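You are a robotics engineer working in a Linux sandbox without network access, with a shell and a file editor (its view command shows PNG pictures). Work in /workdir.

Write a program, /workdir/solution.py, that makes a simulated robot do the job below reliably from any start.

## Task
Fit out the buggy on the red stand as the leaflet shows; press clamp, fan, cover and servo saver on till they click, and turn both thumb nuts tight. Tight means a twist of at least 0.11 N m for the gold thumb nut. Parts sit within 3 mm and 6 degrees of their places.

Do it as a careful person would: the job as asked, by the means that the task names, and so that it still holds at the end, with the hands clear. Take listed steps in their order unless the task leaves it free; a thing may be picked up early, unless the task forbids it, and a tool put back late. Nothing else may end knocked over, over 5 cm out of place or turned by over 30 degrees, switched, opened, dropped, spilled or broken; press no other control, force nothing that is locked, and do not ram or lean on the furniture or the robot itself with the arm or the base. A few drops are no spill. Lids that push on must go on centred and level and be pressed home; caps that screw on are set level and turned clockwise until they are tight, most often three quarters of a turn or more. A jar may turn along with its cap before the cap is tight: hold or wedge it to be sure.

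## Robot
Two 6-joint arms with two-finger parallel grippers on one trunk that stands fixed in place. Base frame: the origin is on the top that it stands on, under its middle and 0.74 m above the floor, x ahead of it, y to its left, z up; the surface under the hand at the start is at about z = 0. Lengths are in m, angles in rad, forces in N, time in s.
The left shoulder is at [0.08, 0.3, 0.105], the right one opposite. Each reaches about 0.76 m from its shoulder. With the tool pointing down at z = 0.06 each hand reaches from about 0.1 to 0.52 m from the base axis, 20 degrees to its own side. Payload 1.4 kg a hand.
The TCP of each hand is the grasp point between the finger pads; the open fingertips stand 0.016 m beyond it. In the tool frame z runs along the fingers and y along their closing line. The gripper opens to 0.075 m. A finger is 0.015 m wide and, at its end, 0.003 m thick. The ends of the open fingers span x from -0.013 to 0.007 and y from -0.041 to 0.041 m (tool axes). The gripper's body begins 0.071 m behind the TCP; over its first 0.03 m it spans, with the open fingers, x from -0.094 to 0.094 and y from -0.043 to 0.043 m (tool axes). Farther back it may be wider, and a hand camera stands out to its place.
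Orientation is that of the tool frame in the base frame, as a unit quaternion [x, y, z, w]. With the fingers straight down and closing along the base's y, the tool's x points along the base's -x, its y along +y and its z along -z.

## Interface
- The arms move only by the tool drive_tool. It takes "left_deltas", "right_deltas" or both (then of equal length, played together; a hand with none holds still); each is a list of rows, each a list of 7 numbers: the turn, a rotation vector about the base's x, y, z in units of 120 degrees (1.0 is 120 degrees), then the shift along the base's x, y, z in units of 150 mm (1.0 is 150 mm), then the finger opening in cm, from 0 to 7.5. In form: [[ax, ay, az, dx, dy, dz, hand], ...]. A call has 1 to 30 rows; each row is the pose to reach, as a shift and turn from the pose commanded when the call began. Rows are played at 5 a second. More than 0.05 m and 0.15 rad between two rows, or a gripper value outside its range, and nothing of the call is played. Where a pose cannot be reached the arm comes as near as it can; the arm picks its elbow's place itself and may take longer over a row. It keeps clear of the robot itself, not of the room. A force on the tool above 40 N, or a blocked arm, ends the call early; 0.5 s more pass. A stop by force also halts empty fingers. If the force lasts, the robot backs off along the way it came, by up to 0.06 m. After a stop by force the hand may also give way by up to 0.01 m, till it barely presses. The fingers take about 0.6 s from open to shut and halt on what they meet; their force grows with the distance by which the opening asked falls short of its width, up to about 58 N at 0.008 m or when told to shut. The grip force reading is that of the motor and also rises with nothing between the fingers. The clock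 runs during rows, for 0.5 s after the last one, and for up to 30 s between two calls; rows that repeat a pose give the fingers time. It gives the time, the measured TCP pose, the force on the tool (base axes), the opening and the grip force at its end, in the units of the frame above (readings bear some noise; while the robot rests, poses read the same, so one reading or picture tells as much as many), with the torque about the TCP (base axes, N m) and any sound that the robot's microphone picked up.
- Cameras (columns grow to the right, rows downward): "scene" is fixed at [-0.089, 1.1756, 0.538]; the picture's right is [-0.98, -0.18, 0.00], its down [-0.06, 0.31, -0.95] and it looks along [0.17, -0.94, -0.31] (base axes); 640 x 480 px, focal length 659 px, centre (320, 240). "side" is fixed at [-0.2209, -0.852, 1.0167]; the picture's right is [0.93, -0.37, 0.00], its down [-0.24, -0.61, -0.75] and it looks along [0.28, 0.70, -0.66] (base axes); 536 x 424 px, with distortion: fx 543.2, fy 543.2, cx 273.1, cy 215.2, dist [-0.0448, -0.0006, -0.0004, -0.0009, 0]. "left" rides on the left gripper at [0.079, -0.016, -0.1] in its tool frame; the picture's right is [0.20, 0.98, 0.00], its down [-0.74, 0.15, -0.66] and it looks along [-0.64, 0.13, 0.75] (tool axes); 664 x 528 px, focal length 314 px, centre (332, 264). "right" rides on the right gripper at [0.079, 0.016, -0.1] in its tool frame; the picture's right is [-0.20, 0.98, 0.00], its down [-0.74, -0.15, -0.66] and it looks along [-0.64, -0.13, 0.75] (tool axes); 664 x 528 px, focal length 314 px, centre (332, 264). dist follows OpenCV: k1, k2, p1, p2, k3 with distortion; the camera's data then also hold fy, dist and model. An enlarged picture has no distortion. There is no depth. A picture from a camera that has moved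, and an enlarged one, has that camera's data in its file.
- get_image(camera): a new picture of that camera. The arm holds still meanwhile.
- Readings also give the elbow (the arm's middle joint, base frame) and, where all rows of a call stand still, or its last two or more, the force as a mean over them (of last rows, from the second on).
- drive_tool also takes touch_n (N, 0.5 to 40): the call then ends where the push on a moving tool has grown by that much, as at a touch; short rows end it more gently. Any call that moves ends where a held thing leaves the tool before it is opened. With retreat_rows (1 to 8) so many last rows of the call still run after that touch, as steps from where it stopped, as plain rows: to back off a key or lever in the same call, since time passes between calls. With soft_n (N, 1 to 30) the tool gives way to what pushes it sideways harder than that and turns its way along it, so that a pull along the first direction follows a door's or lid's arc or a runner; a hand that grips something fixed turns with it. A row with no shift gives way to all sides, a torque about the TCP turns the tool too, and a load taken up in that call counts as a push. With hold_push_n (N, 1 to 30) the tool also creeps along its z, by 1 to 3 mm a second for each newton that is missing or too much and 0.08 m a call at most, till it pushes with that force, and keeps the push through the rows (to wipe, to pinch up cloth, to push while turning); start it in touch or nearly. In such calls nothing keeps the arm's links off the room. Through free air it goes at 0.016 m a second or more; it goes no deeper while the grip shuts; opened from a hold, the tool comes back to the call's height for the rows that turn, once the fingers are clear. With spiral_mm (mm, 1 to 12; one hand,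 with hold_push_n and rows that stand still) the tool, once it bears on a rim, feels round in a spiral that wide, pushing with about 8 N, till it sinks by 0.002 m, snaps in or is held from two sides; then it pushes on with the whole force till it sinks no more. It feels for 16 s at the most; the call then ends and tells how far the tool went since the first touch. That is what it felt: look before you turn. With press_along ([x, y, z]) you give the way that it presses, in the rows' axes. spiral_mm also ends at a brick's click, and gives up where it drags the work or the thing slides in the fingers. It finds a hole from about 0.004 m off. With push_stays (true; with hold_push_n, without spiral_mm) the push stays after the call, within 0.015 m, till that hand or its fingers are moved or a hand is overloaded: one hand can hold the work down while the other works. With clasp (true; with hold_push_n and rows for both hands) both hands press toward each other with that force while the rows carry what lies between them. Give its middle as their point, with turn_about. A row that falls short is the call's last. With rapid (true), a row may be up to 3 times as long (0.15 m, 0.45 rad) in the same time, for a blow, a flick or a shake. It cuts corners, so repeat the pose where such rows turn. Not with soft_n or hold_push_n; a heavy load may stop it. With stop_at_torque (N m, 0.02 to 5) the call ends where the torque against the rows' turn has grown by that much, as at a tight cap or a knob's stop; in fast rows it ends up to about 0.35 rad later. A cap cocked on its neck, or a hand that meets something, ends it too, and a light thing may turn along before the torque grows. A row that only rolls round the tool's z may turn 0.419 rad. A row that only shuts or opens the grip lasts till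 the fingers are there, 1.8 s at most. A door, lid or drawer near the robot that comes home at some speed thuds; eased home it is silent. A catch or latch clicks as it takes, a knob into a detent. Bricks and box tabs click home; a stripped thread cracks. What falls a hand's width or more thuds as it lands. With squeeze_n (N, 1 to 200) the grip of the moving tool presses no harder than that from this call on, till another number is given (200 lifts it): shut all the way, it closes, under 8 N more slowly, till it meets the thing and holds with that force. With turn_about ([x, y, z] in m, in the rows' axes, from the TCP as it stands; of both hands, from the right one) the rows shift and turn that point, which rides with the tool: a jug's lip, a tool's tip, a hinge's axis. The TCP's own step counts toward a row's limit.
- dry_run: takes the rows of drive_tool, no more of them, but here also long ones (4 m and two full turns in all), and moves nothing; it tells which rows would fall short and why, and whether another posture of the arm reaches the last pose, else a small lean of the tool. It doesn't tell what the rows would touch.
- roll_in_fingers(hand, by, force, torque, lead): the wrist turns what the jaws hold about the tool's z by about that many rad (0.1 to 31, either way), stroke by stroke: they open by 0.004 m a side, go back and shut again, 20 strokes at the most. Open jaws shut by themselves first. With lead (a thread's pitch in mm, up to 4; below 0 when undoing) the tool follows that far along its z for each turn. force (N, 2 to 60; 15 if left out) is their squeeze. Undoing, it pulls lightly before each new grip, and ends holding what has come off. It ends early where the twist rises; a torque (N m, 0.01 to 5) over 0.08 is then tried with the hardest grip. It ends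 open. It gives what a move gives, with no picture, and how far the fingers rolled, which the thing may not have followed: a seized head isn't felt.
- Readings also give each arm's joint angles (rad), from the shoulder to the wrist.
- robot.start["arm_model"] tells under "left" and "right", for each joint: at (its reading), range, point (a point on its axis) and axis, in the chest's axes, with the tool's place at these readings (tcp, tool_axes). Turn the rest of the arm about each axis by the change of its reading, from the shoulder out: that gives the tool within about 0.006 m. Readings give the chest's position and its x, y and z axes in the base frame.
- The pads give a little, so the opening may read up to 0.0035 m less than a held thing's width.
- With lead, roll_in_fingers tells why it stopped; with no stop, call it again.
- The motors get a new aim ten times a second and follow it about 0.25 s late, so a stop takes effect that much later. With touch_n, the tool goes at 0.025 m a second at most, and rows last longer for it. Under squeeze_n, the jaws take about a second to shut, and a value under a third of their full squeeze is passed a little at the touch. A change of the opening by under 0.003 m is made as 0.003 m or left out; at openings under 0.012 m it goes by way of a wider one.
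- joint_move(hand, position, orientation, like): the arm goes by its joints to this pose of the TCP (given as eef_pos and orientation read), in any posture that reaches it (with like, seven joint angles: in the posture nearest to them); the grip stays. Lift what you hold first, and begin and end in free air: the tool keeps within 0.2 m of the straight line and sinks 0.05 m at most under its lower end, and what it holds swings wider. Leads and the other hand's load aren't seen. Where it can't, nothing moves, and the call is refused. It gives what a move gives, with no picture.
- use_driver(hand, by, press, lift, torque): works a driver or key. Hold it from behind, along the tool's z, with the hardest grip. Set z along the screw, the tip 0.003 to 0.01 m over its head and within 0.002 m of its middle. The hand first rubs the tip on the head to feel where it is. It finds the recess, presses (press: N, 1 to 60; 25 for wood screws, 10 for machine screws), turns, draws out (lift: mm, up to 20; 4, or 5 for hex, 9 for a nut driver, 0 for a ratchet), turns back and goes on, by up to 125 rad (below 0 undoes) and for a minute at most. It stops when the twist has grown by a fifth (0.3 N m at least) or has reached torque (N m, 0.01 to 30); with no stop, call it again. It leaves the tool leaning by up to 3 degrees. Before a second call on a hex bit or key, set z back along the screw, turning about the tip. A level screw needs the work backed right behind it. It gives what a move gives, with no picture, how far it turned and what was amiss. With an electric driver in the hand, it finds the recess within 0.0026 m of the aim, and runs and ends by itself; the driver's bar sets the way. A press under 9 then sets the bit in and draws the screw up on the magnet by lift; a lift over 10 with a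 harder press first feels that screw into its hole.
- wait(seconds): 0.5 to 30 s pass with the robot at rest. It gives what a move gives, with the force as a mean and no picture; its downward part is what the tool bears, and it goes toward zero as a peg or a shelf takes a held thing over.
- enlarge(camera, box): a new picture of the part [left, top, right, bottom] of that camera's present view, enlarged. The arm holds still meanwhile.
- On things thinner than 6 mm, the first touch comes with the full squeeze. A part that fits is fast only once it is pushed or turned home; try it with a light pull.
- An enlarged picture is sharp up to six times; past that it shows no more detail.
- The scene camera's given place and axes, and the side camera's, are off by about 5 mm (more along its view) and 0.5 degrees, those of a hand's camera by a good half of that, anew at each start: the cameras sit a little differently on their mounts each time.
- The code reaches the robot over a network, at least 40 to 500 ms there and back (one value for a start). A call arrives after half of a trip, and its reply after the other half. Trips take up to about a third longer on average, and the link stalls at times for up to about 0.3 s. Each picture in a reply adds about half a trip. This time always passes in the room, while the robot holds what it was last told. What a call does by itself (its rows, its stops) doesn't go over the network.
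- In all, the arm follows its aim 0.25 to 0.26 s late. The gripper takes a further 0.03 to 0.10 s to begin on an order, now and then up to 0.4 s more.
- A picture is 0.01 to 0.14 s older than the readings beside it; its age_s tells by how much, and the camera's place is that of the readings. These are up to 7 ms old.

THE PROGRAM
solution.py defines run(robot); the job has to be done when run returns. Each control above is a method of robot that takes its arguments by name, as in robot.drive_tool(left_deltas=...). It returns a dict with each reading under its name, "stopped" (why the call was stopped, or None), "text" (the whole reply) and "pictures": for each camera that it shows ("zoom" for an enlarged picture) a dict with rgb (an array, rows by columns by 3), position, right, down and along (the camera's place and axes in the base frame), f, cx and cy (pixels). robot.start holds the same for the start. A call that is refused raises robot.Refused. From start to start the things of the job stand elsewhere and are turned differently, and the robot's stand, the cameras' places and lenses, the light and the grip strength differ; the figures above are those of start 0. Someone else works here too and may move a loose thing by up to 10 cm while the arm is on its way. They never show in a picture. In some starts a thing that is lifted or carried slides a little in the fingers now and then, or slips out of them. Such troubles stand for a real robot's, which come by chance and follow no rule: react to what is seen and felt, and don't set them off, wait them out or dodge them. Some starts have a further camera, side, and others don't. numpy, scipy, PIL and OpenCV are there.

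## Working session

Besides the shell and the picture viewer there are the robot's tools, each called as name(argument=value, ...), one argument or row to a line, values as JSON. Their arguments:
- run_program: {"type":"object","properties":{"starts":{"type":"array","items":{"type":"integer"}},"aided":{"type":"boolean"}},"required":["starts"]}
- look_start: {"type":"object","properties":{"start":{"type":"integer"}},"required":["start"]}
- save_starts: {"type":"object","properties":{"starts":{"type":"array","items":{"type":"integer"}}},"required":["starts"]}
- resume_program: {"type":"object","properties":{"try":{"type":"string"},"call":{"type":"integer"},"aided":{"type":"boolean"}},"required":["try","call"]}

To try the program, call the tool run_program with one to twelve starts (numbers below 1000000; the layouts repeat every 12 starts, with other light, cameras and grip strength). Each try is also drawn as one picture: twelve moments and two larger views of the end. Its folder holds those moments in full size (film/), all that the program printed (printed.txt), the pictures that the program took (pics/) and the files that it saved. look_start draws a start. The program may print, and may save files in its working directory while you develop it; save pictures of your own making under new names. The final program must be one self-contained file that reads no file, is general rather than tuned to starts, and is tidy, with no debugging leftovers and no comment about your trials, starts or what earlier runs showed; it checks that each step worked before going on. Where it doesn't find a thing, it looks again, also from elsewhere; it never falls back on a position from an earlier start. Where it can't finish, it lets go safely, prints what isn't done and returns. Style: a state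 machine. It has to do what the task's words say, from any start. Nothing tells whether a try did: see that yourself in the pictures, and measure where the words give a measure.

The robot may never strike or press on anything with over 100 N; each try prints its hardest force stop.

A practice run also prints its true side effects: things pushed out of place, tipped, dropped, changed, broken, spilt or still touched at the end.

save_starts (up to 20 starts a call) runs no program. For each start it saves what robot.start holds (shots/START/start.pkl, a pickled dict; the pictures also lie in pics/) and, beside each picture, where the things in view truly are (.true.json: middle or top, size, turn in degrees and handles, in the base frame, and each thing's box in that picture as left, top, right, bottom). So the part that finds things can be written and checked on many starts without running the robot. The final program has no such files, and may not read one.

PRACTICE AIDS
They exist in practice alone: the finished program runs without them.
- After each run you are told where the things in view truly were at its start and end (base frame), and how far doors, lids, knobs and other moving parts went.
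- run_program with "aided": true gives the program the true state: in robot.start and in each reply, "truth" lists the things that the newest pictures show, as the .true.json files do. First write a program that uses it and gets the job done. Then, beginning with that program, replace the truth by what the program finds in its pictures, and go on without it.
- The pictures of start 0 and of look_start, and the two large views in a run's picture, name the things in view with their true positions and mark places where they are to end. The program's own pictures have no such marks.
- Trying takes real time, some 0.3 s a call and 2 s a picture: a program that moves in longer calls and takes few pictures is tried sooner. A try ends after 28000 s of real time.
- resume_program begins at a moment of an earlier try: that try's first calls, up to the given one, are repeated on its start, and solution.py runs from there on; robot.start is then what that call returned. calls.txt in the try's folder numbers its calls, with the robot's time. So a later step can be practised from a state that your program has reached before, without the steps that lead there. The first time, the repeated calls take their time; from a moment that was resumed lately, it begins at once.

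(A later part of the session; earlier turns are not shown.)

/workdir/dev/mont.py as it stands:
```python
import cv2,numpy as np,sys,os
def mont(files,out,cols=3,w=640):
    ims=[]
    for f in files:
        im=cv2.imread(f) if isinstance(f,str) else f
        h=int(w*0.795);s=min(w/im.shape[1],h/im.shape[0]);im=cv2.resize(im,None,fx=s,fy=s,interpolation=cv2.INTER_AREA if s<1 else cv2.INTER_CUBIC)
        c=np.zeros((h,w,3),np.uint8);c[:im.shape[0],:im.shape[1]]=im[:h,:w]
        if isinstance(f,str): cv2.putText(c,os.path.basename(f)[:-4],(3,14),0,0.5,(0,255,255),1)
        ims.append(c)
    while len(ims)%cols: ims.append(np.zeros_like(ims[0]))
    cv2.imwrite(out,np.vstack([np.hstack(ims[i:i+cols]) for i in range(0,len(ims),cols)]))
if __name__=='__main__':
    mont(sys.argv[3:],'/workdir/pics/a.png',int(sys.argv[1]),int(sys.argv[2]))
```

```bash
cd /workdir; cat dev/x.py dev/y.py dev/g2.py dev/m.py; cat dev/g1a.txt dev/g1b.txt
```

```text
"""experiment helpers on top of src"""
import sys,os,pickle,time
sys.path[:0]=['/workdir/src','/workdir/dev']
from s6_arm import *
from f1 import BB
np.set_printoptions(precision=4,suppress=True,linewidth=170)
def start_no(): return int(os.getcwd().split('start')[-1])
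class LogLink(Link):
    def __init__(s,robot): super().__init__(robot);s.log=[];s.arms={};s.npic=0
    def call(s,name,**k):
        t=time.time();r=super().call(name,**k)
        s.log.append(dict(n=len(s.log)+1,name=name,args=k,r={a:b for a,b in r.items() if a!='pictures'},cmd={h:a.command.copy() for h,a in s.arms.items()},last={a:b for a,b in s.state.items() if a not in('pictures','truth')},dt=time.time()-t))
        return r
    def save(s): pickle.dump(s.log,open('log.pkl','wb'))
def setup(robot):
    L=LogLink(robot);A={h:Arm(L,h) for h in HANDS};L.arms=A;O=inv(BB(start_no()))
    for a in A.values(): a.origin=O
    things=[(BUGGY,np.eye(4)),(FURNITURE,np.eye(4)),(MAST,O)]+[(ARM_FOOT,O@flat(.06,.3*s)) for s in(1,-1)]
    return L,A,things
def space(A,h,things,gap=OPEN,load=None):
    o=A['right' if h=='left' else 'left'];return Space(A[h],things,np.vstack(arm_spheres(o.hand,o.frames(o.q),OPEN)),gap,load)
def best_view(a,sp,cams,margin=.03,rand=None):
    q,m=a.solve(cams@inv(a.mount));q=q[m>.06]
    if not len(q): return None
    cost=joint_span(q-a.q)+.1*q[:,4]**2 if rand is None else rand.random(len(q))
    q=q[np.argsort(cost)][:300];ok=sp.all(q)>margin
    return q[ok][0] if ok.any() else None
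def go(a,sp,q,margin=.025):
    w=sp.route(a.q,q,margin)
    if w is None: print('no route');return False
    a.follow(w[1:]);return True
def mount_fit(a,sight):
    sh=hand_shape(round(sight.gap/MM));g=inv(camera_mount(a.hand))
    c=sorted([best_shift(sight.views[0],sh,shifted(g,Z*d*MM),reach=20) for d in(-9,-6,-3,0,3,6,9)],key=lambda x:-x[1])[:3]
    f=max([Fit(sight.views,sh,g,[.004]*3+[.006]*3,(),(12,6,3,3),start=w) for w,_ in c],key=lambda f:f.score);a.mount=inv(f.where);return f.score
def register(a,s,learn=True):
    g=inv(s.camera);C=a.doubt(s);o=[s.hand];best=None
    if len(a.fixes)<3:
        m=unit(apply(g,BUGGY.middle))
        c=sorted([best_shift(s.views[0],BUGGY,pose(turn(m*k*2.5*DEG))@g,o,reach=60) for k in range(-4,5)],key=lambda x:-x[1])[:3]
    else: c=[best_shift(s.views[0],BUGGY,g,o,reach=24)]
    for w,sc in c:
        f=Fit(s.views,BUGGY,g,C*9,o,(16,10,6,3,3),start=w)
        if best is None or f.score>best.score: best=f
        if f.score>.7: break
    if best.score>.6:
        if learn: a.learn(s.q,best)
        s.camera=inv(best.where);s.located=True
    return best
from t2 import load,bright,draw,drawfit,ortho,mont,bundle,mk
import glob
def sights(run):
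    """data.pkl entries with their pictures"""
    log=pickle.load(open(run+'/log.pkl','rb'));D=pickle.load(open(run+'/data.pkl','rb'))
    files=[f for f in sorted(glob.glob(run+'/pics/*.png'),key=lambda f:int(os.path.basename(f).split('_')[0])) if not os.path.basename(f).startswith('000_')]
    of={e['n']:files.pop(0) for e in log if e['name'] in('get_image','enlarge')}
    for d in D:
        n=d['n'];d['files']=[]
        while n in of: d['files'].insert(0,of[n]);n-=1
        d['last']=log[d['n']-1]['last']
    return D
KEY={'silver':MOTOR,'clamp':CLAMP,'orange':CONTROLLER,'fan':FAN,'purple':RECEIVER,'clear':COVER,'banded':SERVO,'saver':SAVER,'pack':PACK,'strap':STRAP,'gold':NUT}
def true_parts(truth,start):
    """(kind, world pose) from truth entries"""
    O=inv(BB(start));out=[]
    for t in truth:
        k=next((v for n,v in KEY.items() if n in t['name']),None)
        if k is None or 'size' not in t: continue
        c=t['centre'];z=t['foot_top_z'][0]
        if k is MOTOR: W=flat(c[0],c[1],z,t['yaw']*DEG)@flat(-.007,0)
        else:
            W=flat(c[0],c[1],z,(t['yaw']+90)*DEG)
            if k is SAVER: W=W@flat(0,-.0085)
            if k is CLAMP and t['tilt']>45: W=W@CLAMP.rests[1]
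        out.append((k,O@W))
    return out
PARK={'left':np.array([.9,-.3,1.2,1.3,0,0]),'right':np.array([-.9,-.3,1.2,1.3,0,0])}
def calibrate(A,h,things,n=6,f=None):
    a=A[h];sp=space(A,h,things);rng=np.random.default_rng(1)
    for k in range(n):
        if k<2: cams=cameras_facing(np.array([0,0,.05]),[.3,.33],np.radians([65,75,85]),np.radians(np.arange(0,360,30)));q=best_view(a,sp,cams,.05)
        else:
            cams=cameras_facing(np.array([rng.uniform(-.06,.06),rng.uniform(-.1,.1),.05]),[.2,.24,.3],np.radians([40,55,70,85]),np.radians(np.arange(0,360,30)));q=best_view(a,sp,cams,.04,rng)
        if q is None or not go(a,sp,q): continue
        s=a.look([None,[166,0,498,264]])
        if k==0: print('mount',mount_fit(a,s),file=f);s.camera=a.tool(s.q)@a.mount
        pred=s.camera;fit=register(a,s)
        print(h,k,round(fit.score,2),(step_of(inv(pred)@s.camera)*1000).round(1),file=f,flush=True)
def checkpoint(L,A,extra=None):
    L.call('wait',seconds=.5)
    pickle.dump((len(L.log),{h:{k:v for k,v in a.__dict__.items() if k!='link'} for h,a in A.items()},extra),open(f'ck{len(L.log)}.pkl','wb'));print('checkpoint',len(L.log))
def resume(robot,path):
    n,D,extra=pickle.load(open('/workdir/runs/'+path,'rb'));L=LogLink(robot);L.log=[None]*n;A={}
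    for h in HANDS: A[h]=Arm.__new__(Arm);A[h].__dict__.update(D[h]);A[h].link=L
    L.arms=A;O=A['left'].origin
    return L,A,[(BUGGY,np.eye(4)),(FURNITURE,np.eye(4)),(MAST,O)]+[(ARM_FOOT,O@flat(.06,.3*s)) for s in(1,-1)],extra
def down(p,yaw): return pose(rot(2,yaw)@DOWN,p)
"""experimental handling"""
from x import *
from s7_grasps import *
STIFF=np.array([80,80,80,10,10,10.])
LEVER=np.array([.35,.35,.3,.25,.18,.06])
def cmd(a): return inverse(a.hand,a.command)[0]
def travel(b,a,tool,gap,without=None,load=None,margin=.02):
    w=b.space(a,gap,without,load).route(a.q,a.solve(tool)[0],margin)
    if w is None: raise Trouble('no route')
    a.follow(w[1:],grip=gap if load is None else None)
def glide(a,tools,step=.012,**k):
    t=a.tool();pts=[]
    for n in tools:
        d,r=apart(t,n);pts+=list(between(t,n,np.linspace(0,1,int(max(d/step,r/.07))+2)[1:]));t=n
    way=np.array([a.q,*a.solve(np.array(pts))[0]]);lead=[];last=np.clip(cmd(a)-a.q-a.sag,-JOINT_LAG,JOINT_LAG)
    for d in np.diff(way,axis=0):
        last=np.clip(last+d*4,-JOINT_LAG,JOINT_LAG);lead.append(last)
    return a.rows(a.spaced(way[1:]+np.array(lead)*.9+a.sag),**k)
def settle(a,tool,tol=.0006,n=4,ztol=None):
    g=a.solve(tool)[0]
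    for it in range(n+1):
        e=a.tool()[:3,3]-tool[:3,3]
        if norm(e[:2])<tol and abs(e[2])<(ztol or 2*tol) and apart(a.tool(),tool)[1]<.012 or it==n: return e,it
        q=a.q;s=np.sign(g-q);c0=cmd(a);use=np.abs(g-q)*LEVER>.0003
        c=np.where(use,g+a.sag+s*JOINT_LAG*.85,c0)
        pre=np.where(use,q+a.sag+s*JOINT_LAG*.6,c0)
        a.rows([pre,(pre+c)/2,c]);q1=a.q;mv=(q1-q)*s>.001
        a.sag=np.where(use,np.where(mv,.6*a.sag+.4*(c-q1-s*JOINT_LAG*.85),a.sag+s*.0015),a.sag)
def pushed(a,tool,F,at=None,M=(0,0,0)):
    q=a.solve(tool)[0];p=tool[:3,3] if at is None else at
    w=np.r_[F,np.cross(p-tool[:3,3],F)+M]
    J=jacobian(a.hand,q+a.errors[6:12])
    return q+a.sag+J.T@w/STIFF
def shot(a,pts,least=1.5,most=4): return box_round(apply(inv(a.tool()@a.mount),pts),least,most)
def padded(kind,where,pad=.012):
    s=kind.shape;return apply(where,np.array(list(itertools.product(*zip(s.low-pad,s.high+pad)))))
def inspect(b,a,p,f=None,tag=''):
    s=a.look([shot(a,padded(p.kind,p.where))]);g=inv(s.camera)@p.where;o=s.seen([t for t in b.things(p) if t[0].exact])
    w=best_shift(s.views[0],p.kind.shape,g,o,reach=s.views[0].f*.04)[0]
    R=np.kron(np.eye(2),p.where[:3,:3].T);C=R@np.diag(np.square([.005,.005,.0012,.006,.006,.1]))@R.T
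    fit=Fit(s.views,p.kind.shape,g,C,o,(s.views[0].f*.015,8,5),start=w)
    new=s.camera@fit.where;print(tag,'inspect',p.kind.name,round(fit.score,2),(step_of(inv(p.where)@new)*1000).round(1),file=f,flush=True)
    if f: cv2.imwrite(f'fit{len(a.link.log)}.jpg',drawfit(bright(s.views[0].rgb),fit,s.views[0]))
    return new
def in_hand(b,a,p,held,f=None,s=None):
    s=s or a.look([shot(a,padded(p.kind,a.tool()@held))]);g=inv(a.mount)@held;o=s.seen([(BUGGY,np.eye(4))])
    R=np.kron(np.eye(2),held[:3,:3].T);C=R@np.diag(np.square([.002,.0004,.0012,.01,.04,.02]))@R.T
    fit=Fit(s.views[-1:],p.kind.shape,g,C,o,(s.views[-1].f*.02,8,5))
    new=a.mount@fit.where;print('in hand',round(fit.score,2),(step_of(new@inv(held))*1000).round(1),'gap',a.gap,file=f,flush=True)
    if f: cv2.imwrite(f'fit{len(a.link.log)}.jpg',drawfit(bright(s.views[-1].rgb),fit,s.views[-1]))
    return new
def pick(b,p,h,f=None):
    a=h.arm;way=[shifted(h.tool,o) for o in h.open_way];a.sag=np.zeros(6)
    travel(b,a,way[-1],h.gap)
    new=inspect(b,a,p,f);fix=new@inv(p.where);p.where=new
    way=[fix@w for w in way];tool=fix@h.tool
    glide(a,way[::-1]+[shifted(tool,unit(h.open_way[0])*.006)]);settle(a,shifted(tool,unit(h.open_way[0])*.006),.001,2)
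    glide(a,[tool],.003);e=settle(a,tool,.0012,2)
    T=a.tool();a.hold(3,grip=0);held=inv(T)@p.where;held[1,3]=(inv(h.grasp))[1,3]
    print('grip',e,a.gap,a.reading('gripper_force'),a.reading('force'),file=f,flush=True)
    glide(a,[shifted(tool,o) for o in h.loaded_way]);return held
def believed(b,a,p,held,seat,f=None):
    """the buggy's pose as the arm believes it, and the part in the hand"""
    s=a.look([None,shot(a,np.vstack([padded(p.kind,seat),padded(p.kind,a.tool()@held)]))])
    held=in_hand(b,a,p,held,f,s);g=inv(s.camera);o=s.seen([t.thing for t in b.parts if t.seat is not None])+[(p.kind.shape,inv(a.mount)@held)]
    fit=Fit(s.views,BUGGY,g,a.doubt(s)*4,o,(20,10,5));B=s.camera@fit.where
    print('buggy',round(fit.score,2),(step_of(inv(seat)@B@seat)*1000).round(1),file=f,flush=True)
    if f: cv2.imwrite(f'fit{len(a.link.log)}b.jpg',drawfit(bright(s.views[-1].rgb),fit,s.views[-1]))
    return B,held
def plan(b,a,p,seat):
    sp=b.planned_space(a,p);pk=Options(sp,p.kind,p.where[None]);put=Options(sp,p.kind,seat@(p.kind.alike if p.kind is not NUT else p.kind.alike[::3]),True)
    return cheapest(pk.costs+put.costs,lambda k:(pk.hold(k).cost+put.hold(k).cost,(pk.hold(k),put.hold(k))))
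def off(a,held,seat): return (step_of(inv(seat)@a.tool()@held)*1000).round(1)
def restore(robot,path):
    L,A,things,parts=resume(robot,path);b=Bench(A);K={k.name:k for k in KIT}
    for n,w,*s in parts: b.parts.append(Part(K[n],w));b.parts[-1].seat=s[0] if s else None
    for a in A.values(): a.__dict__.setdefault('sag',np.zeros(6))
    return L,A,b,{p.kind:p for p in b.parts}
def save(L,A,b): checkpoint(L,A,[(p.kind.name,p.where,p.seat) for p in b.parts])
def resync(a,q=None):
    T=forward(a.hand,a.q if q is None else q)
    r=a.link.call('joint_move',hand=a.hand,position=T[:3,3].tolist(),orientation=Rotation.from_matrix(T[:3,:3]).as_quat().tolist(),like=a.reading('joint angles').tolist());a.command=T;return r
from g1 import *
BALL=lambda r:Shape([],[('hand',unit(np.random.default_rng(0).normal(size=(60,3)))*r)])
def render(things,target,az,el,dist=.5,size=(480,400),f=900,spheres=None):
    aim=rot(2,az*DEG)@rot(1,-np.pi/2-el*DEG)@rot(2,np.pi/2);cam=pose(aim,target-dist*aim[:,2])
    u,v=np.meshgrid(np.arange(size[0])-size[0]/2,np.arange(size[1])-size[1]/2);rays=unit(np.stack([u,v,0*u+f],-1).reshape(-1,3))
    out=[]
    for r in np.array_split(rays,24):
        d,c,n,t=cast([(s,inv(cam)@w) for s,w in things],r);col=np.array([(110,110,120) if k=='any' else COLOURS[k] for k in COLOUR_NAMES],float)[c]
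        if spheres is not None:
            C=apply(inv(cam),spheres[:,:3]);al=r@C.T;h=spheres[:,3]**2-((C**2).sum(1)-al**2);e=np.where((h>0)&(al>0),al-np.sqrt(np.maximum(h,0)),np.inf);k=e.argmin(1);e=e.min(1);m=e<d
            n[m]=unit(r[m]*e[m,None]-C[k[m]]);col[m]=(60,140,60);t[m]=0
        out.append(np.where(t[:,None]<0,col*1.4,(col+25)*(0.6+0.9*np.abs(n@unit([.3,-.5,-1])))[:,None]))
    return np.clip(np.vstack(out),0,255).reshape(size[1],size[0],3)[...,::-1].astype(np.uint8).copy()
if __name__=='__main__':
  ims=[]
  for i,name,k in [(0,'rece',0),(2,'fan',0),(2,'pack',0),(3,'speed',0),(4,'pack',0),(4,'thumb',0),(5,'pack',0),(5,'thumb',0),(6,'clamp',0),(6,'thumb',0),(7,'rece',0),(7,'servo sa',0),(8,'motor',0),(10,'servo',0),(10,'thumb',0),(11,'speed',0),(11,'servo',0),(11,'strap',0),(8,'fan',0),(4,'speed',0)]:
    b=bench_of(i);ps=[p for p in b.parts if p.kind.name.startswith(name)];p=ps[k]
    if name=='thumb': p=min(ps,key=lambda p:distance_to(b.things(p),p.middle[None]+Z*.03)[0])
    im=render(b.things(),p.middle,180,89.9,1.0,(380,380),1100);cv2.circle(im,(190,190),4,(0,255,0),-1)
    cv2.putText(im,f'{i} {name} {(p.middle[:2]*1000).round()}',(5,20),0,.6,(0,255,255),2);ims.append(im)
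    for q in b.parts[:b.parts.index(p)]: q.where=q.kind.seats[0]
    s=f'{i} {name}'
    for h,a in b.arms.items():
        sp=b.planned_space(a,p);T,W,_=grasps(p.kind);T=p.where@T;q,m=a.solve(T);ok=m>.02;s+=f' | {h[0]} d={norm((p.middle-apply(a.base,arm_base(h)))[:2]):.2f} ik {ok.sum()}'
        if ok.any():
            sp.gap=W.max()+.012;ok&=sp.body(q)>.002;s+=f' body {ok.sum()}';ok&=np.array([sp.fingers(t[None],w+.006)[0]>.0005 if o else False for t,w,o in zip(T,W,ok)]);s+=f' fing {ok.sum()}'
    print(s)
  mont(ims,'pics/a.png',5,380)
import sys,glob,cv2
sys.path.insert(0,'/workdir/dev')
from mont import mont
n=int(sys.argv[1]);fs=sys.argv[2:];ims=[]
for f in fs:
    im=cv2.imread(f);cv2.putText(im,f.split('/')[-1][:24],(5,22),0,.7,(0,255,255),2);ims.append(im)
mont(ims,'/workdir/pics/a.png',n,min(664,1920//n))
layout 0
  motor     [r 0.0/6 > 0.0/6 at [ 180. -180.]] [r 0.0/0 > 0.4/0] 8s
  clamp     [r 0.0/0 > 0.0/0 at [ 108. -263.]] [r 0.0/0 > 0.0/0 at [ 113. -295.]] [r 0.0/0 > 0.0/0 at [ 113. -295.]] [r 0.0/0 > 0.0/0 at [ 113. -295.]] LOOP 22s
  speed co  [l 0.0/0 > 0.0/0] 1s
  fan       [l 1.1/6 > 1.8/6] 8s
  receiver  RAKE receiver [  5. 146.] NO MOVE NO MOVE 3s
  cover     [l 0.1/0 > 0.0/0] 1s
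  servo     [l 0.0/0 > 0.2/0] 7s
  servo sa  [l 1.0/24 > 1.4/24] 0s
  pack      [r 3.6/6 > 0.0/6 at [-270. -180.]] [l 0.1/0 > 0.0/0] 13s
  strap     [r 0.0/6 > 0.1/6] 1s
  thumb nu  [l 0.0/0 > 0.0/0] 2s
layout 1
  motor     [l 0.2/0 > 0.0/0 at [155. -55.]] [l 0.1/0 > 0.3/0] 4s
  clamp     [l 0.2/6 > 0.0/6 at [  21. -295.]] [l 0.0/0 > 0.0/0 at [  46. -249.]] [l 0.0/0 > 0.0/0 at [  46. -249.]] [l 0.0/0 > 0.0/0 at [  46. -249.]] LOOP 18s
  speed co  [l 0.0/0 > 0.0/0] 1s
  fan       [l 2.5/24 > 1.3/24 at [155.  45.]] [l 0.0/0 > 0.0/0] 6s
  receiver  [l 0.6/6 > 0.1/6] 1s
  cover     [l 0.0/0 > 0.0/0] 0s
  servo     [l 0.0/0 > 0.2/0] 0s
  servo sa  [l 4.6/36 > 2.7/36] 5s
  pack      [l 0.9/0 > 0.0/0] 5s
  strap     [l 0.0/0 > 0.0/0] 2s
  thumb nu  [l 0.0/0 > 0.0/0] 3s
  thumb nu  [l 0.1/0 > 0.0/0] 2s
layout 2
  motor     [r 0.5/18 > 0.4/18 at [ 180. -255.]] [r 0.0/0 > 0.4/0] 4s
  clamp     [r 0.9/0 > 0.0/0 at [ 188. -245.]] [r 0.0/0 > 0.0/0 at [ 183. -213.]] [r 0.0/0 > 0.0/0 at [ 183. -213.]] [r 0.0/0 > 0.0/0 at [ 183. -213.]] LOOP 26s
  speed co  [l 1.2/0 > 0.6/0 at [155. 220.]] [l 0.0/0 > 0.0/0] 10s
  fan       RAKE fan [ 26. 144.] NO MOVE NO MOVE 4s
  receiver  [l 0.1/0 > 0.0/0] 2s
  servo     [l 0.0/6 > 0.0/6 at [ 30. 245.]] [l 0.0/0 > 0.2/0] 6s
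  servo sa  [l 0.0/0 > 0.0/0] 0s
  pack      RAKE pack [ -21. -167.] [r 1.7/24 > 5.3/24] to [  -7. -219.] RAKE pack [  -7. -219.] [r 5.1/0 > 1.7/0] to [  18. -205.] [r 1.5/24 > 1.3/24 at [ 180. -155.]] [r 0.0/6 > 0.1/6] 86s
  strap     [r 0.0/6 > 0.1/6] 2s
  thumb nu  [l 0.1/0 > 0.0/0] 4s
  thumb nu  [l 0.0/0 > 0.0/0] 4s
layout 3
  motor     [l 0.2/12 > 0.2/12 at [-220. -130.]] [r 0.0/6 > 2.1/6] 5s
  clamp     NO STROKE NO MOVE 0s
  speed co  RAKE speed controller [ 42. 118.] NO MOVE NO MOVE 1s
  fan       [l 0.0/6 > 0.1/6] 1s
  receiver  [l 0.1/0 > 0.0/0 at [ 80. 245.]] [l 0.0/0 > 0.0/0] 4s
  cover     [l 0.0/0 > 0.0/0] 1s
  servo     [l 0.4/0 > 0.0/0 at [-245.   70.]] [l 0.0/0 > 0.2/0] 7s
  servo sa  [l 0.0/6 > 0.1/6] 0s
  pack      RAKE pack [  28. -179.] [r 1.6/18 > 1.1/18 at [-170. -155.]] [r 1.0/24 > 3.0/24] to [ 101. -221.] [r 1.0/24 > 0.7/24 at [-195.   20.]] [l 0.0/0 > 0.0/0] 70s
  strap     [l 0.0/0 > 0.0/0] 2s
  thumb nu  [l 0.2/6 > 0.1/6] 3s
  thumb nu  [r 0.7/12 > 0.4/12] 6s
layout 4
  motor     [r 0.0/6 > 0.0/6 at [ 180. -130.]] [r 0.0/0 > 0.4/0] 4s
  clamp     [r 0.1/6 > 0.0/6 at [ 177. -222.]] [r 0.0/0 > 0.0/0 at [ 177. -138.]] [r 0.0/0 > 0.0/0 at [ 177. -138.]] [r 0.0/0 > 0.0/0 at [ 177. -138.]] LOOP 17s
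  speed co  [r 3.0/36 > 4.3/36] 3s
  fan       [l 0.0/0 > 0.0/0] 1s
  receiver  [l 0.1/0 > 0.0/0] 1s
  cover     [l 1.9/6 > 2.0/6] 5s
  servo     [r 0.7/24 > 1.4/24] 4s
  servo sa  [l 0.0/0 > 0.0/0] 0s
  pack      RAKE pack [ -51. -181.] [r 0.2/12 > 6.4/12] to [-135. -181.] RAKE pack [-135. -181.] [r 0.2/12 > 9.0/12] to [-163. -189.] [r 0.7/12 > 0.3/12] 33s
  strap     RAKE thumb nut [-76. 122.] [r 1.4/24 > 16.0/24] to [-62. 174.] [r 0.0/6 > 0.1/6] 13s
  thumb nu  [l 0.8/6 > 0.4/6] 3s
  thumb nu  [l 0.0/0 > 0.0/0] 2s
layout 5
  motor     [l 0.0/0 > 0.3/0] 1s
  clamp     [l 0.0/0 > 0.0/0 at [-128. -230.]] [r 0.0/0 > 0.0/0 at [-161. -224.]] [l 0.0/0 > 0.0/0 at [-129. -224.]] [l 0.0/0 > 0.0/0 at [-154. -215.]] LOOP 13s
  speed co  [l 0.0/0 > 0.0/0] 1s
  fan       [l 0.0/0 > 0.0/0] 0s
  receiver  [l 0.0/0 > 0.0/0] 1s
  cover     RAKE cover [-129.  133.] [l 0.7/24 > 4.4/24] to [-107.  214.] [l 0.0/6 > 0.1/6] 12s
  servo     [l 0.0/0 > 0.0/0 at [  5. 270.]] [l 0.0/0 > 0.2/0] 2s
  servo sa  [l 2.6/6 > 0.4/6] 0s
layout 6
  motor     NO STROKE NO MOVE 20s
  clamp     RAKE clamp [124. -91.] [r 0.0/0 > 6.3/0] to [149. -76.] RAKE clamp [149. -76.] [r 0.0/0 > 3.8/0] to [141. -48.] [l 0.1/6 > 0.0/6 at [-158.  -19.]] [r 0.0/0 > 0.0/0 at [-128.  -30.]] [r 0.0/0 > 0.0/0 at [-158.  -19.]] [r 0.0/0 > 0.0/0 at [-128.  -30.]] LOOP 62s
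  speed co  [l 0.5/6 > 1.2/6] 2s
  fan       [l 0.2/0 > 0.0/0] 1s
  receiver  [l 0.0/0 > 0.0/0] 1s
  cover     [l 1.5/6 > 0.9/6] 3s
  servo     [l 0.0/0 > 0.0/0 at [-45. 245.]] [l 0.0/6 > 0.3/6] 4s
  servo sa  [l 0.0/6 > 0.1/6] 0s
  pack      [r 1.4/6 > 0.7/6 at [-170. -180.]] [l 0.0/0 > 0.0/0] 10s
  strap     RAKE thumb nut [-48. 106.] NO MOVE [r 0.2/12 > 0.3/12] 2s
  thumb nu  RAKE thumb nut [-48. 106.] [l 2.8/0 > 10.1/0] to [-132.  106.] [l 0.3/0 > 0.0/0] 21s
layout 7
  motor     [l 0.1/0 > 0.0/0 at [-170. -305.]] [l 0.0/0 > 0.3/0] 5s
  clamp     [l 0.0/6 > 0.0/6 at [ 177. -113.]] [l 0.0/0 > 0.2/0 at [ 152. -222.]] [l 0.1/0 > 0.1/0 at [ 152. -222.]] [l 0.1/0 > 0.1/0 at [ 152. -222.]] LOOP 20s
  speed co  [l 0.0/0 > 0.0/0] 1s
  fan       [l 0.0/0 > 0.0/0] 1s
  receiver  RAKE receiver [-103.   27.] [l 0.0/0 > 8.2/0] to [-103.   56.] RAKE receiver [-103.   56.] [l 0.0/0 > 7.9/0] to [-118.   31.] [l 0.1/0 > 0.0/0] 27s
  cover     [l 4.9/24 > 2.1/24] 6s
  servo     [l 0.4/18 > 0.8/18] 1s
  servo sa  RAKE servo saver [  64. -116.] [r 1.4/24 > 11.7/24] to [ 145. -138.] [l 0.0/0 > 0.0/0] 41s
  pack      [l 0.2/6 > 0.1/6] 1s
  strap     [l 0.0/0 > 0.0/0] 1s
  thumb nu  [l 2.3/30 > 2.0/30] 7s
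  thumb nu  [l 0.0/0 > 0.0/0] 3s
layout 8
  motor     [r 5.1/50 > 4.7/50 at [-170.   45.]] [l 0.0/0 > 1.6/0] 7s
  clamp     [r 0.4/18 > 0.4/18 at [ 158. -238.]] [r 0.0/0 > 0.0/0 at [ 158. -238.]] [r 0.0/0 > 0.0/0 at [ 158. -238.]] [r 0.0/0 > 0.0/0 at [ 158. -238.]] LOOP 34s
  speed co  [l 0.5/6 > 0.5/6] 1s
  fan       RAKE fan [-201.  138.] [l 2.7/36 > 17.4/36] to [-201.  109.] [l 0.8/6 > 0.1/6] 2s
  receiver  [l 0.0/0 > 0.0/0] 1s
  cover     [l 0.0/0 > 0.7/0] 1s
  servo     [l 0.0/6 > 0.0/6 at [155.  45.]] [l 0.0/0 > 0.2/0] 3s
  servo sa  [l 4.1/6 > 0.4/6] 2s
  pack      [r 1.0/6 > 0.0/6 at [-195.   20.]] [l 0.0/0 > 0.0/0] 6s
  strap     [l 0.0/6 > 0.1/6] 3s
  thumb nu  [l 0.2/0 > 0.0/0] 5s
  thumb nu  [r 0.0/0 > 0.0/0 at [ -45. -255.]] [l 0.4/0 > 0.0/0] 8s
layout 9
  motor     [r 0.0/6 > 2.1/6] 2s
  clamp     [r 1.0/0 > 0.3/0 at [ 177. -138.]] [r 0.0/0 > 0.0/0 at [ 177. -138.]] [r 0.0/0 > 0.0/0 at [ 177. -138.]] [r 0.0/0 > 0.0/0 at [ 177. -138.]] LOOP 17s
  speed co  [l 0.1/0 > 0.0/0] 1s
  fan       [l 0.0/0 > 0.0/0] 0s
  receiver  [l 0.0/0 > 0.0/0] 1s
  cover     [l 2.4/12 > 1.1/12 at [  5. 245.]] [l 0.2/0 > 0.0/0] 4s
  servo     [l 0.0/0 > 0.2/0] 0s
  servo sa  [l 0.1/0 > 0.0/0] 0s
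  pack      [r 0.2/0 > 0.0/0 at [  55. -255.]] [r 0.0/6 > 0.1/6] 3s
  strap     [r 0.0/6 > 0.1/6] 1s
  thumb nu  [r 0.1/6 > 0.1/6] 2s
layout 10
  motor     [r 0.2/0 > 0.4/0] 1s
  clamp     [r 3.8/42 > 2.5/42 at [ 127. -247.]] [r 0.0/0 > 0.0/0 at [ 143. -241.]] [r 0.0/0 > 0.0/0 at [ 143. -241.]] [r 0.0/0 > 0.0/0 at [ 143. -241.]] LOOP 10s
  speed co  [l 2.2/36 > 2.1/36 at [180. 270.]] [l 0.0/0 > 0.0/0] 3s
  fan       [l 0.0/0 > 0.0/0] 0s
  receiver  [l 0.0/0 > 0.0/0] 1s
  cover     [r 0.2/12 > 0.3/12] 1s
  servo     RAKE servo [-124.  189.] [r 0.0/0 > 0.0/0 at [-220. -155.]] [l 0.4/12 > 4.9/12] to [-166.  116.] [l 0.8/6 > 0.3/6] 12s
  servo sa  [r 0.9/18 > 0.6/18 at [-220.   70.]] [l 0.0/0 > 0.0/0] 2s
  pack      [r 1.0/0 > 0.6/0 at [-220.   70.]] [l 0.0/0 > 0.0/0] 4s
  strap     [r 0.0/6 > 0.1/6] 1s
  thumb nu  [l 0.0/0 > 0.0/0] 2s
  thumb nu  [r 0.0/6 > 0.4/6] 2s
layout 11
  motor     [r 0.1/0 > 0.4/0] 1s
  clamp     [r 0.0/0 > 0.0/0 at [ 188. -270.]] [r 0.0/0 > 0.0/0 at [ 188. -270.]] [r 0.0/0 > 0.0/0 at [ 188. -270.]] [r 0.0/0 > 0.0/0 at [ 188. -270.]] LOOP 16s
  speed co  RAKE speed controller [  40. -122.] [r 0.7/0 > 20.9/0] to [ -33. -164.] [r 1.6/12 > 0.7/12 at [-145.  -30.]] [l 0.0/0 > 0.0/0] 17s
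  fan       [l 1.7/18 > 0.8/18 at [ 30. 245.]] [l 0.0/0 > 0.0/0] 5s
  receiver  [l 0.0/6 > 0.1/6] 1s
  cover     [l 2.0/30 > 2.0/30 at [  5. 245.]] [l 0.0/0 > 0.0/0] 3s
  servo     RAKE servo [-85. 201.] [r 0.0/6 > 0.2/6 at [155.  20.]] [l 0.4/0 > 6.2/0] to [-64. 222.] [l 2.7/6 > 1.1/6] 21s
  servo sa  [l 0.1/6 > 0.1/6] 0s
  pack      [r 0.0/6 > 0.1/6] 1s
  strap     [l 0.1/0 > 0.0/0] 2s
  thumb nu  [l 0.0/0 > 0.0/0] 2s
  thumb nu  [r 1.8/6 > 0.4/6] 4s
```

View /workdir/pics/layouts.png

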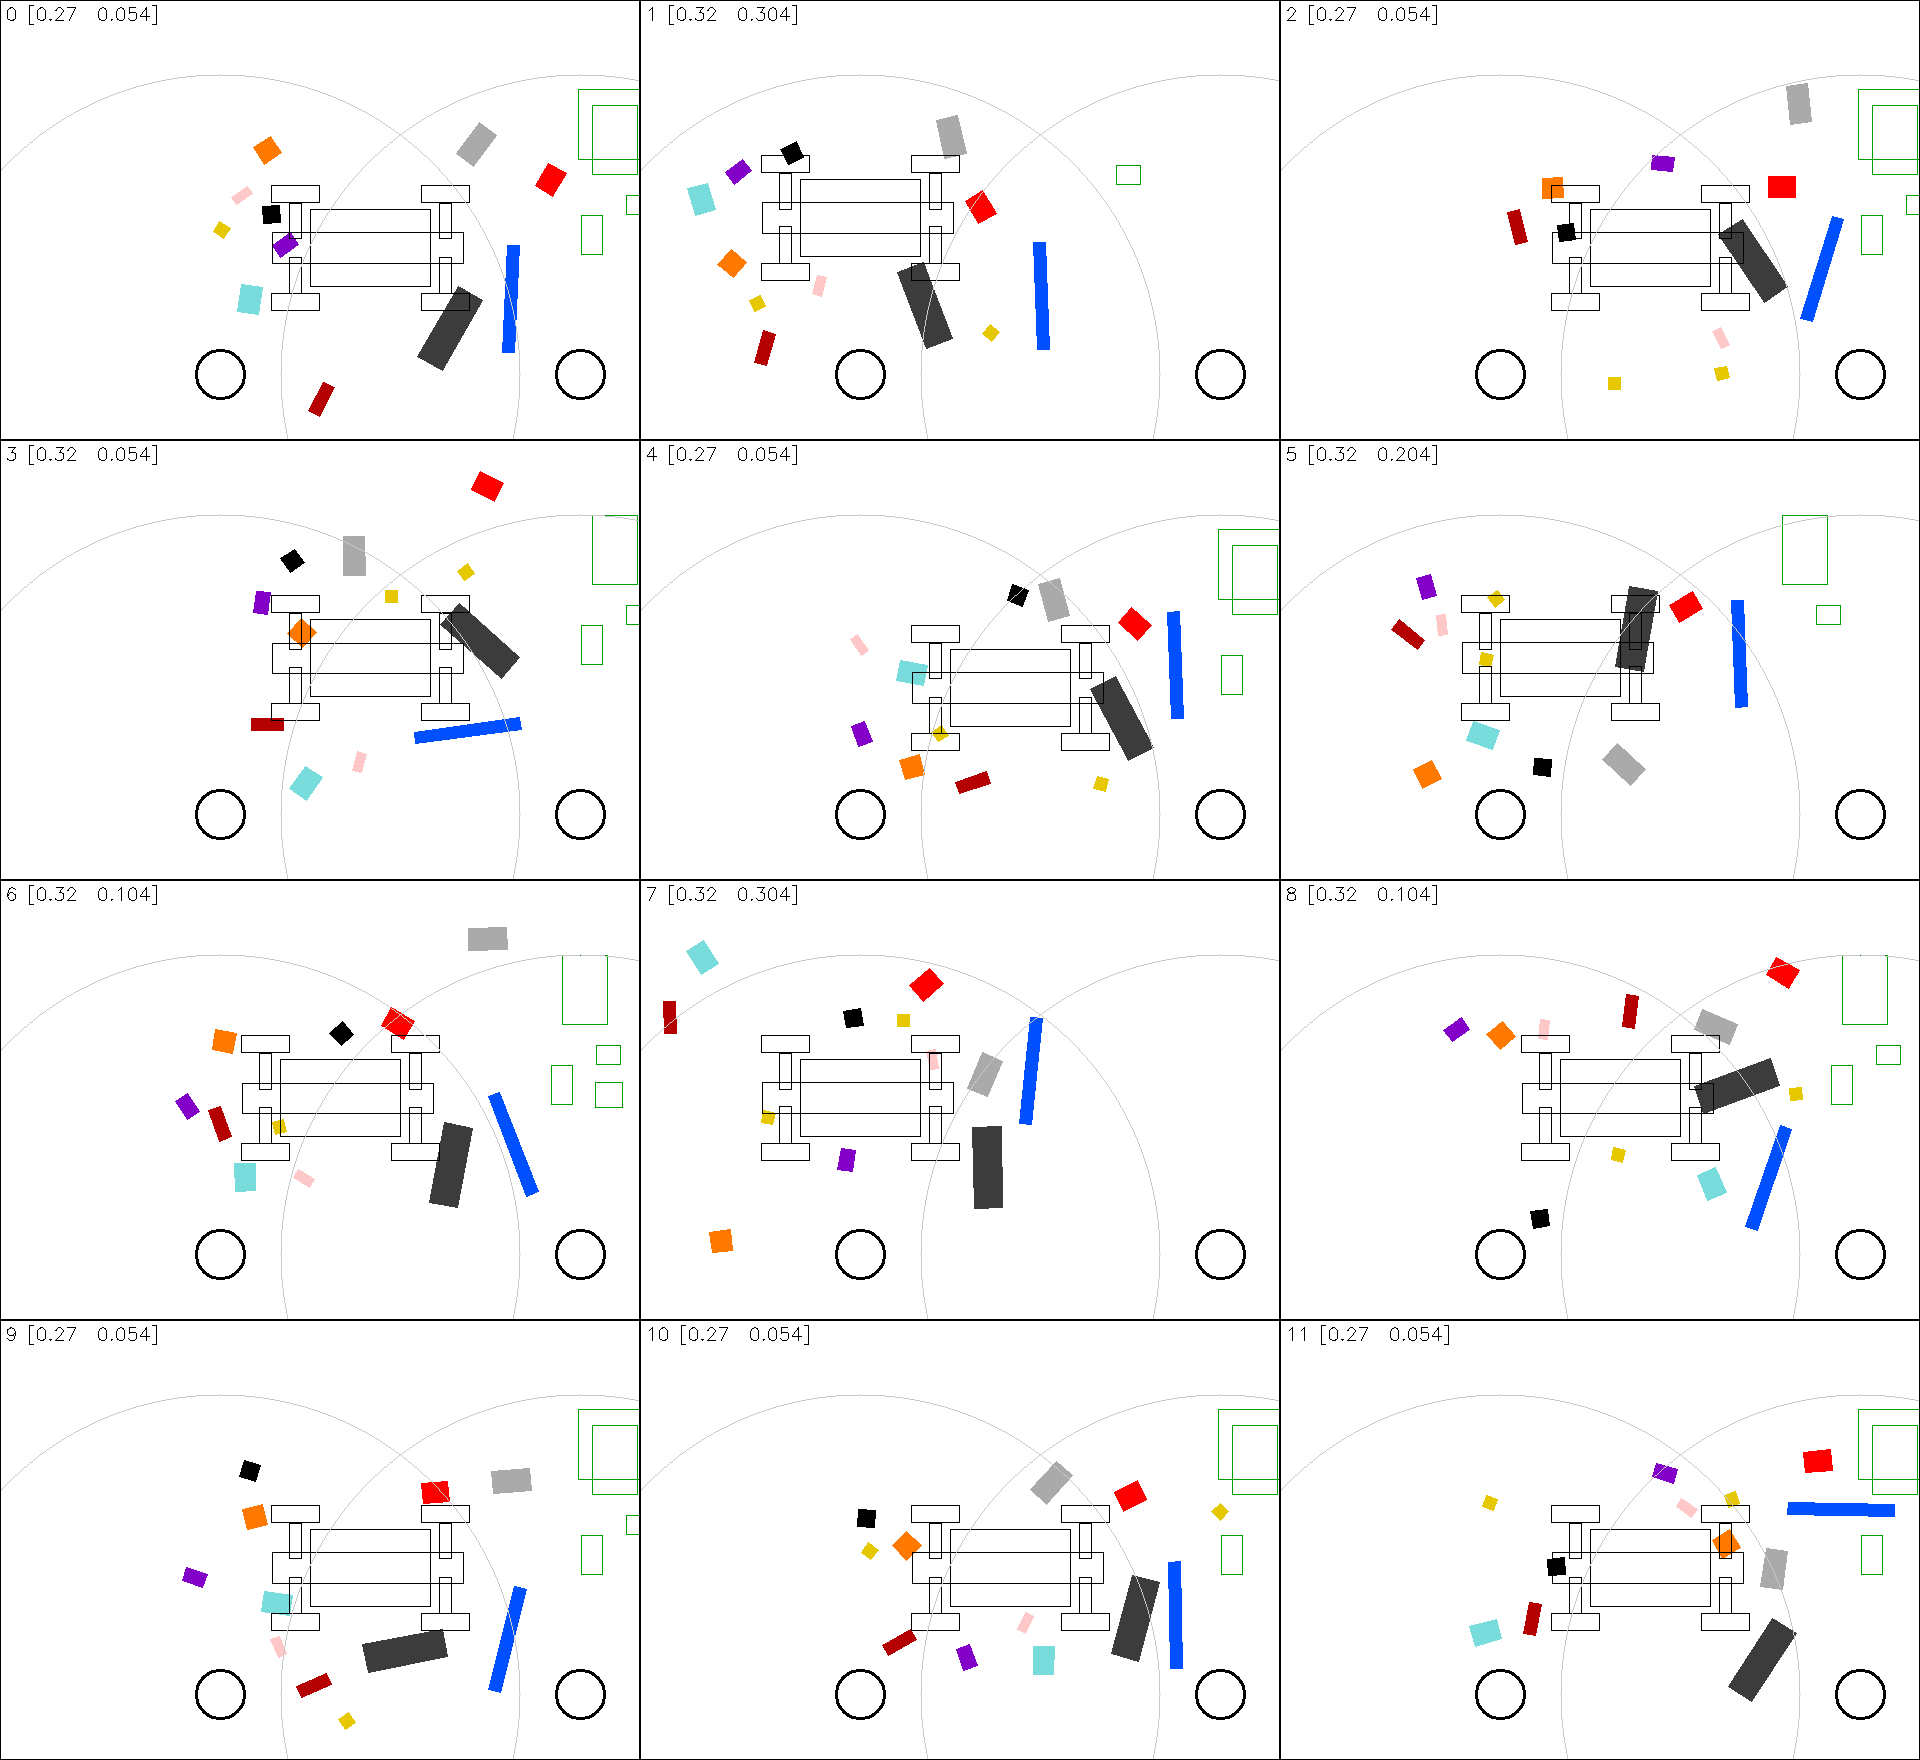

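```bash
cd /workdir; ps aux | grep python | head; cat dev/t2.py | head -100; cat solution.py; ls runs runs/012* runs/010_start7
```

```text
agent     2982  0.0  0.0   4320  2692 ?        S    09:23   0:00 grep python
import sys,json,pickle,glob,os,time
sys.path[:0]=['/workdir/src','/workdir/dev']
from s4_vision import *
from mont import mont
np.set_printoptions(precision=4,suppress=True,linewidth=170)
def load(f):
    p=json.load(open(f[:-4]+'.json'));p={k:(np.array(v) if isinstance(v,list) else v) for k,v in p.items()}
    p['rgb']=cv2.imread(f)[...,::-1].copy();p['file']=f;return p
def camT(p): return pose(squared_up(np.array([p['right'],p['down'],p['along']]).T),p['position'])
def readq(r,h):
    a=r[h+'_joint angles'];s=-1 if h=='left' else 1
    return np.array([s*a[0],a[1],a[3],a[4],s*(a[5]-np.pi/2),s*a[6]])
def readT(r,h): return pose(Rotation.from_quat(r[h+'_orientation']).as_matrix(),r[h+'_eef_pos'])
def bright(rgb,s=1,g=0.7):
    im=(255*np.clip(np.asarray(rgb,float)[...,::-1]/255.,0,1)**g).astype(np.uint8)
    return cv2.resize(im,None,fx=s,fy=s,interpolation=cv2.INTER_CUBIC) if s!=1 else im
def draw(im,view,shape,where,others=(),s=1,col=(0,255,0),allsolids=True):
    """all visible edges as thin dots"""
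    if allsolids and shape.exact<len(shape.solids):
        if not hasattr(shape,'full'): shape.full=Shape([(COLOUR_NAMES[c],v/MM) for c,v in zip(shape.colour,shape.solids)])
        shape=shape.full
    ends=shape.corners[shape.edges]
    facing=np.einsum('ijk,ik->ij',shape.normals,inv(where)[:3,3]-ends[:,0])>0
    seen=apply(where,ends[(facing[:,0]!=facing[:,1])|(facing.all(1)&shape.sharp)])
    L=norm(seen[:,1]-seen[:,0])*view.f*s/np.maximum(seen[:,:,2].mean(1),.04)
    P=np.vstack([a+(b-a)*((np.arange(int(l/3)+1)+.5)/(int(l/3)+1))[:,None] for (a,b),l in zip(seen,L)])
    P=P[(P[:,2]>.01)&view.inside(view.project(P))]
    d=cast([(shape,where),*others],unit(P))[0];P=P[d>norm(P)-0.0004]
    uv=np.rint((view.project(P)+.5)*s-.5).astype(int).clip(0,np.array(im.shape[1::-1])-1)
    im[uv[:,1],uv[:,0]]=col
    return im
def drawfit(im,fit,view,s=1):
    for o,miss,w in fit.matches:
        if o.view is not view: continue
        p=(view.project(apply(fit.where,o.points))+.5)*s-.5
        for a,ww,pl in zip(np.rint(p).astype(int),w,o.plain):
            cv2.circle(im,tuple(int(x) for x in a),1,((255,255,0) if pl else (0,255,0)) if ww>.12 else ((255,0,255) if pl else (0,0,255)),-1)
    return im
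def ortho(view,cam,origin,u,v,ur,vr,s=4.0,grid=10,gain=1.0):
    U,V=np.meshgrid(np.arange(ur[0],ur[1],1/s)+.5/s,np.arange(vr[1],vr[0],-1/s)-.5/s)
    P=(np.asarray(origin)+U[...,None]*np.asarray(u)+V[...,None]*np.asarray(v))/1000
    uv=view.project(apply(inv(cam),P.reshape(-1,3))).reshape(U.shape+(2,)).astype(np.float32)
    im=bright(cv2.remap(view.rgb,uv,None,cv2.INTER_CUBIC)*gain)
    if grid:
        o=im.copy()
        for a in range(int(np.ceil(ur[0]/grid))*grid,int(ur[1]),grid):
            x=int((a-ur[0])*s);cv2.line(o,(x,0),(x,im.shape[0]),(0,255,0) if a%(5*grid) else (0,255,255),1)
        for a in range(int(np.ceil(vr[0]/grid))*grid,int(vr[1]),grid):
            y=int((vr[1]-a)*s);cv2.line(o,(0,y),(im.shape[1],y),(0,255,0) if a%(5*grid) else (0,255,255),1)
        im=cv2.addWeighted(im,.75,o,.25,0)
        st=grid if grid*s>=34 else 2*grid if grid*s>=17 else 5*grid
        for a in range(int(np.ceil(ur[0]/st))*st,int(ur[1]),st): cv2.putText(im,str(a),(int((a-ur[0])*s)-10,12),0,0.38,(0,255,255),1)
        for a in range(int(np.ceil(vr[0]/st))*st,int(vr[1]),st): cv2.putText(im,str(a),(2,int((vr[1]-a)*s)+4),0,0.38,(0,255,255),1)
    return im
def shots(run):
    """groups of pictures taken from one pose: dict(cam, pics, last, truth, cmd)"""
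    log=pickle.load(open(run+'/log.pkl','rb'));out=[];cur={};files=[f for f in sorted(glob.glob(run+'/pics/*.png'),key=lambda f:int(os.path.basename(f).split('_')[0])) if not os.path.basename(f).startswith('000_')]
    for e in log:
        if e['name'] not in('get_image','enlarge'): cur={};continue
        c=e['args']['camera'];f=files.pop(0)
        if c not in cur:
            cur[c]=dict(cam=c,pics=[],last=e['last'],truth={},cmd=e['cmd'],n=e['n']);out.append(cur[c])
        cur[c]['pics'].append(load(f))
        for t in e['r'].get('truth',[]): cur[c]['truth'].setdefault(t['name'],[]).append(t)
    return out
def bundle(builder,params,free,data,iters=3,reaches=(6,3),extra=None,verbose=True):
    """data: list of dict(views, where, others, spread); refines params[free] and each where"""
    from scipy.optimize import least_squares
    for it in range(iters):
        shape=builder(params);rows=[]
        base=shape.corners.copy();dC=[]
        for k in free:
            p=dict(params);p[k]+=0.01;dC.append((builder(p,True)-base)/0.01)
        n=len(free);H=np.eye(n)/4.0**2;g=np.zeros(n);sc=[]
        for d in data:
            f=Fit(d['views'],shape,d.get('guess',d['where']),d.get('spread',[.01]*3+[.05]*3),d.get('others',()),reaches,start=d['where'],count=900);d['where']=f.where;d['fit']=f;sc.append(f.score)
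            A=[];b=[];w=[]
            for o,miss,wt in f.matches:
                S=o.slopes(f.where);e=shape.edges[o.edge]
                A.append(np.c_[S,np.array([((c[e[:,0]]*(1-o.t)+c[e[:,1]]*o.t)*S[:,:3]).sum(1) for c in dC]).T]);b.append(miss);w.append(wt)
            if not A: continue
            A=np.vstack(A);b=np.concatenate(b);w=np.concatenate(w)*.3;M=A.T@(A*w[:,None]);v=A.T@(w*b)
            Pr=np.diag(1/np.square(d.get('spread',[.01]*3+[.05]*3)));K=np.linalg.inv(M[:6,:6]+Pr);v[:6]-=Pr@step_of(inv(d.get('guess',f.where))@f.where)
            H+=M[6:,6:]-M[6:,:6]@K@M[:6,6:];g+=v[6:]-M[6:,:6]@K@v[:6]
        dx=np.linalg.solve(H,g);sd=np.sqrt(np.diag(np.linalg.inv(H)))
        for k,x in zip(free,dx): params[k]+=float(np.clip(x,-1.5,1.5))
        if verbose: print('score',np.mean(sc).round(3),np.min(sc).round(3),'step',np.abs(dx).max().round(3))
    print(', '.join(f'{k}={params[k]:.2f}' + (f'(±{s:.2f})' if s>0.08 else '') for k,s in zip(free,sd)))
def mk(solids,corners,rough=()):
    return np.vstack([c for _,c in list(solids)+list(rough)])*MM if corners else Shape(solids,rough)
import sys; sys.path.insert(0,'/workdir/dev')
from y import *
def run(robot):
    L,A,b,P=restore(robot,'010_start7/ck20.pkl');f=open('out.txt','w');rng=np.random.default_rng(1);a=A['left']
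    try:
        p=P[CONTROLLER];c,(h1,h2)=plan(b,a,p,CONTROLLER.seats[0]);print('cost',c,file=f)
        held=pick(b,p,h1,f)
        travel(b,a,shifted(h2.tool,h2.loaded_way[-1]),h1.width,p,apply(held,skin(p.kind)))
        seat=h2.where.copy();seat[2,3]=p.kind.seats[0][2,3];k=p.kind
        def at(dx,dy,dz,B=np.eye(4),tilt=np.eye(4)): return B@shifted(seat,(dx*MM,dy*MM,dz*MM))@tilt@inv(held)
        glide(a,[at(0,0,12)]);B,held=believed(b,a,p,held,seat,f);S=B@seat
        for t in range(8):
            d=(1.5+t%2*1.3)*np.array([np.cos(t*.9),np.sin(t*.9)]);tw=flat(0,0,0,rng.normal()*.01)
            glide(a,[at(*d,7,B,tw)]);settle(a,at(*d,7,B,tw),.001,2);glide(a,[at(*d,3,B,tw)],.003);o=off(a,held,S);t0=L.state['clock'];t1=time.time()
            tx=a.hold(2,hold_push_n=4,spiral_mm=5,press_along=[0,0,-1]);print('spiral',o,off(a,held,S),a.reading('force'),round(L.state['clock']-t0,1),round(time.time()-t1,1),[l for l in tx.split('\n') if 'went' in l or ':' not in l],file=f,flush=True)
            t0=L.state['clock'];resync(a);print('   resync',off(a,held,S),a.reading('force'),((cmd(a)-a.q)*1000).round(0),round(L.state['clock']-t0,1),file=f)
            glide(a,[shifted(a.tool(),Z*.008),at(0,0,12,B)],.005)
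        B,held=believed(b,a,p,held,seat,f);S=B@seat
        for t in range(8):
            d=(1.5+t%2*1.3)*np.array([np.cos(t*.9),np.sin(t*.9)]);tw=flat(0,0,0,rng.normal()*.01)
            glide(a,[at(*d,7,B,tw)]);settle(a,at(*d,7,B,tw),.001,2);glide(a,[at(*d,3,B,tw)],.003);o=off(a,held,S);res=[]
            T=a.tool();c0=(T@held)[:3,3]
            for A_ in np.arange(1,3.1,.3):
                a.rows(a.spaced([pushed(a,T,np.array([(A_+.3*u/6.28)*np.cos(u),(A_+.3*u/6.28)*np.sin(u),-4]),c0,(0,0,.1*np.sin(2.5*u))) for u in np.arange(1,13)*np.pi/6]))
                res.append(off(a,held,S)[:3])
                if res[-1][2]<o[2]-2.2: break
            a.rows([pushed(a,T,-Z*3,c0)]*2)
            print('circle',o,np.array(res).tolist(),a.reading('force'),file=f,flush=True)
            glide(a,[shifted(a.tool(),Z*.008),at(0,0,12,B)],.005)
    finally: L.save()
runs:
002_start3
003_start3
004_start3
005_start1
005_start10
005_start8
006_start3
007_start3
008_start3
009_start7
010_start7
011_start7
012_start7

runs/010_start7:
calls.txt
ck20.pkl
film
film.png
log.pkl
out.txt
pics
printed.txt
solution.py

runs/012_start7:
calls.txt
film
film.png
fit22.jpg
fit32.jpg
fit32b.jpg
fit80.jpg
fit80b.jpg
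log.pkl
out.txt
pics
printed.txt
solution.py
```

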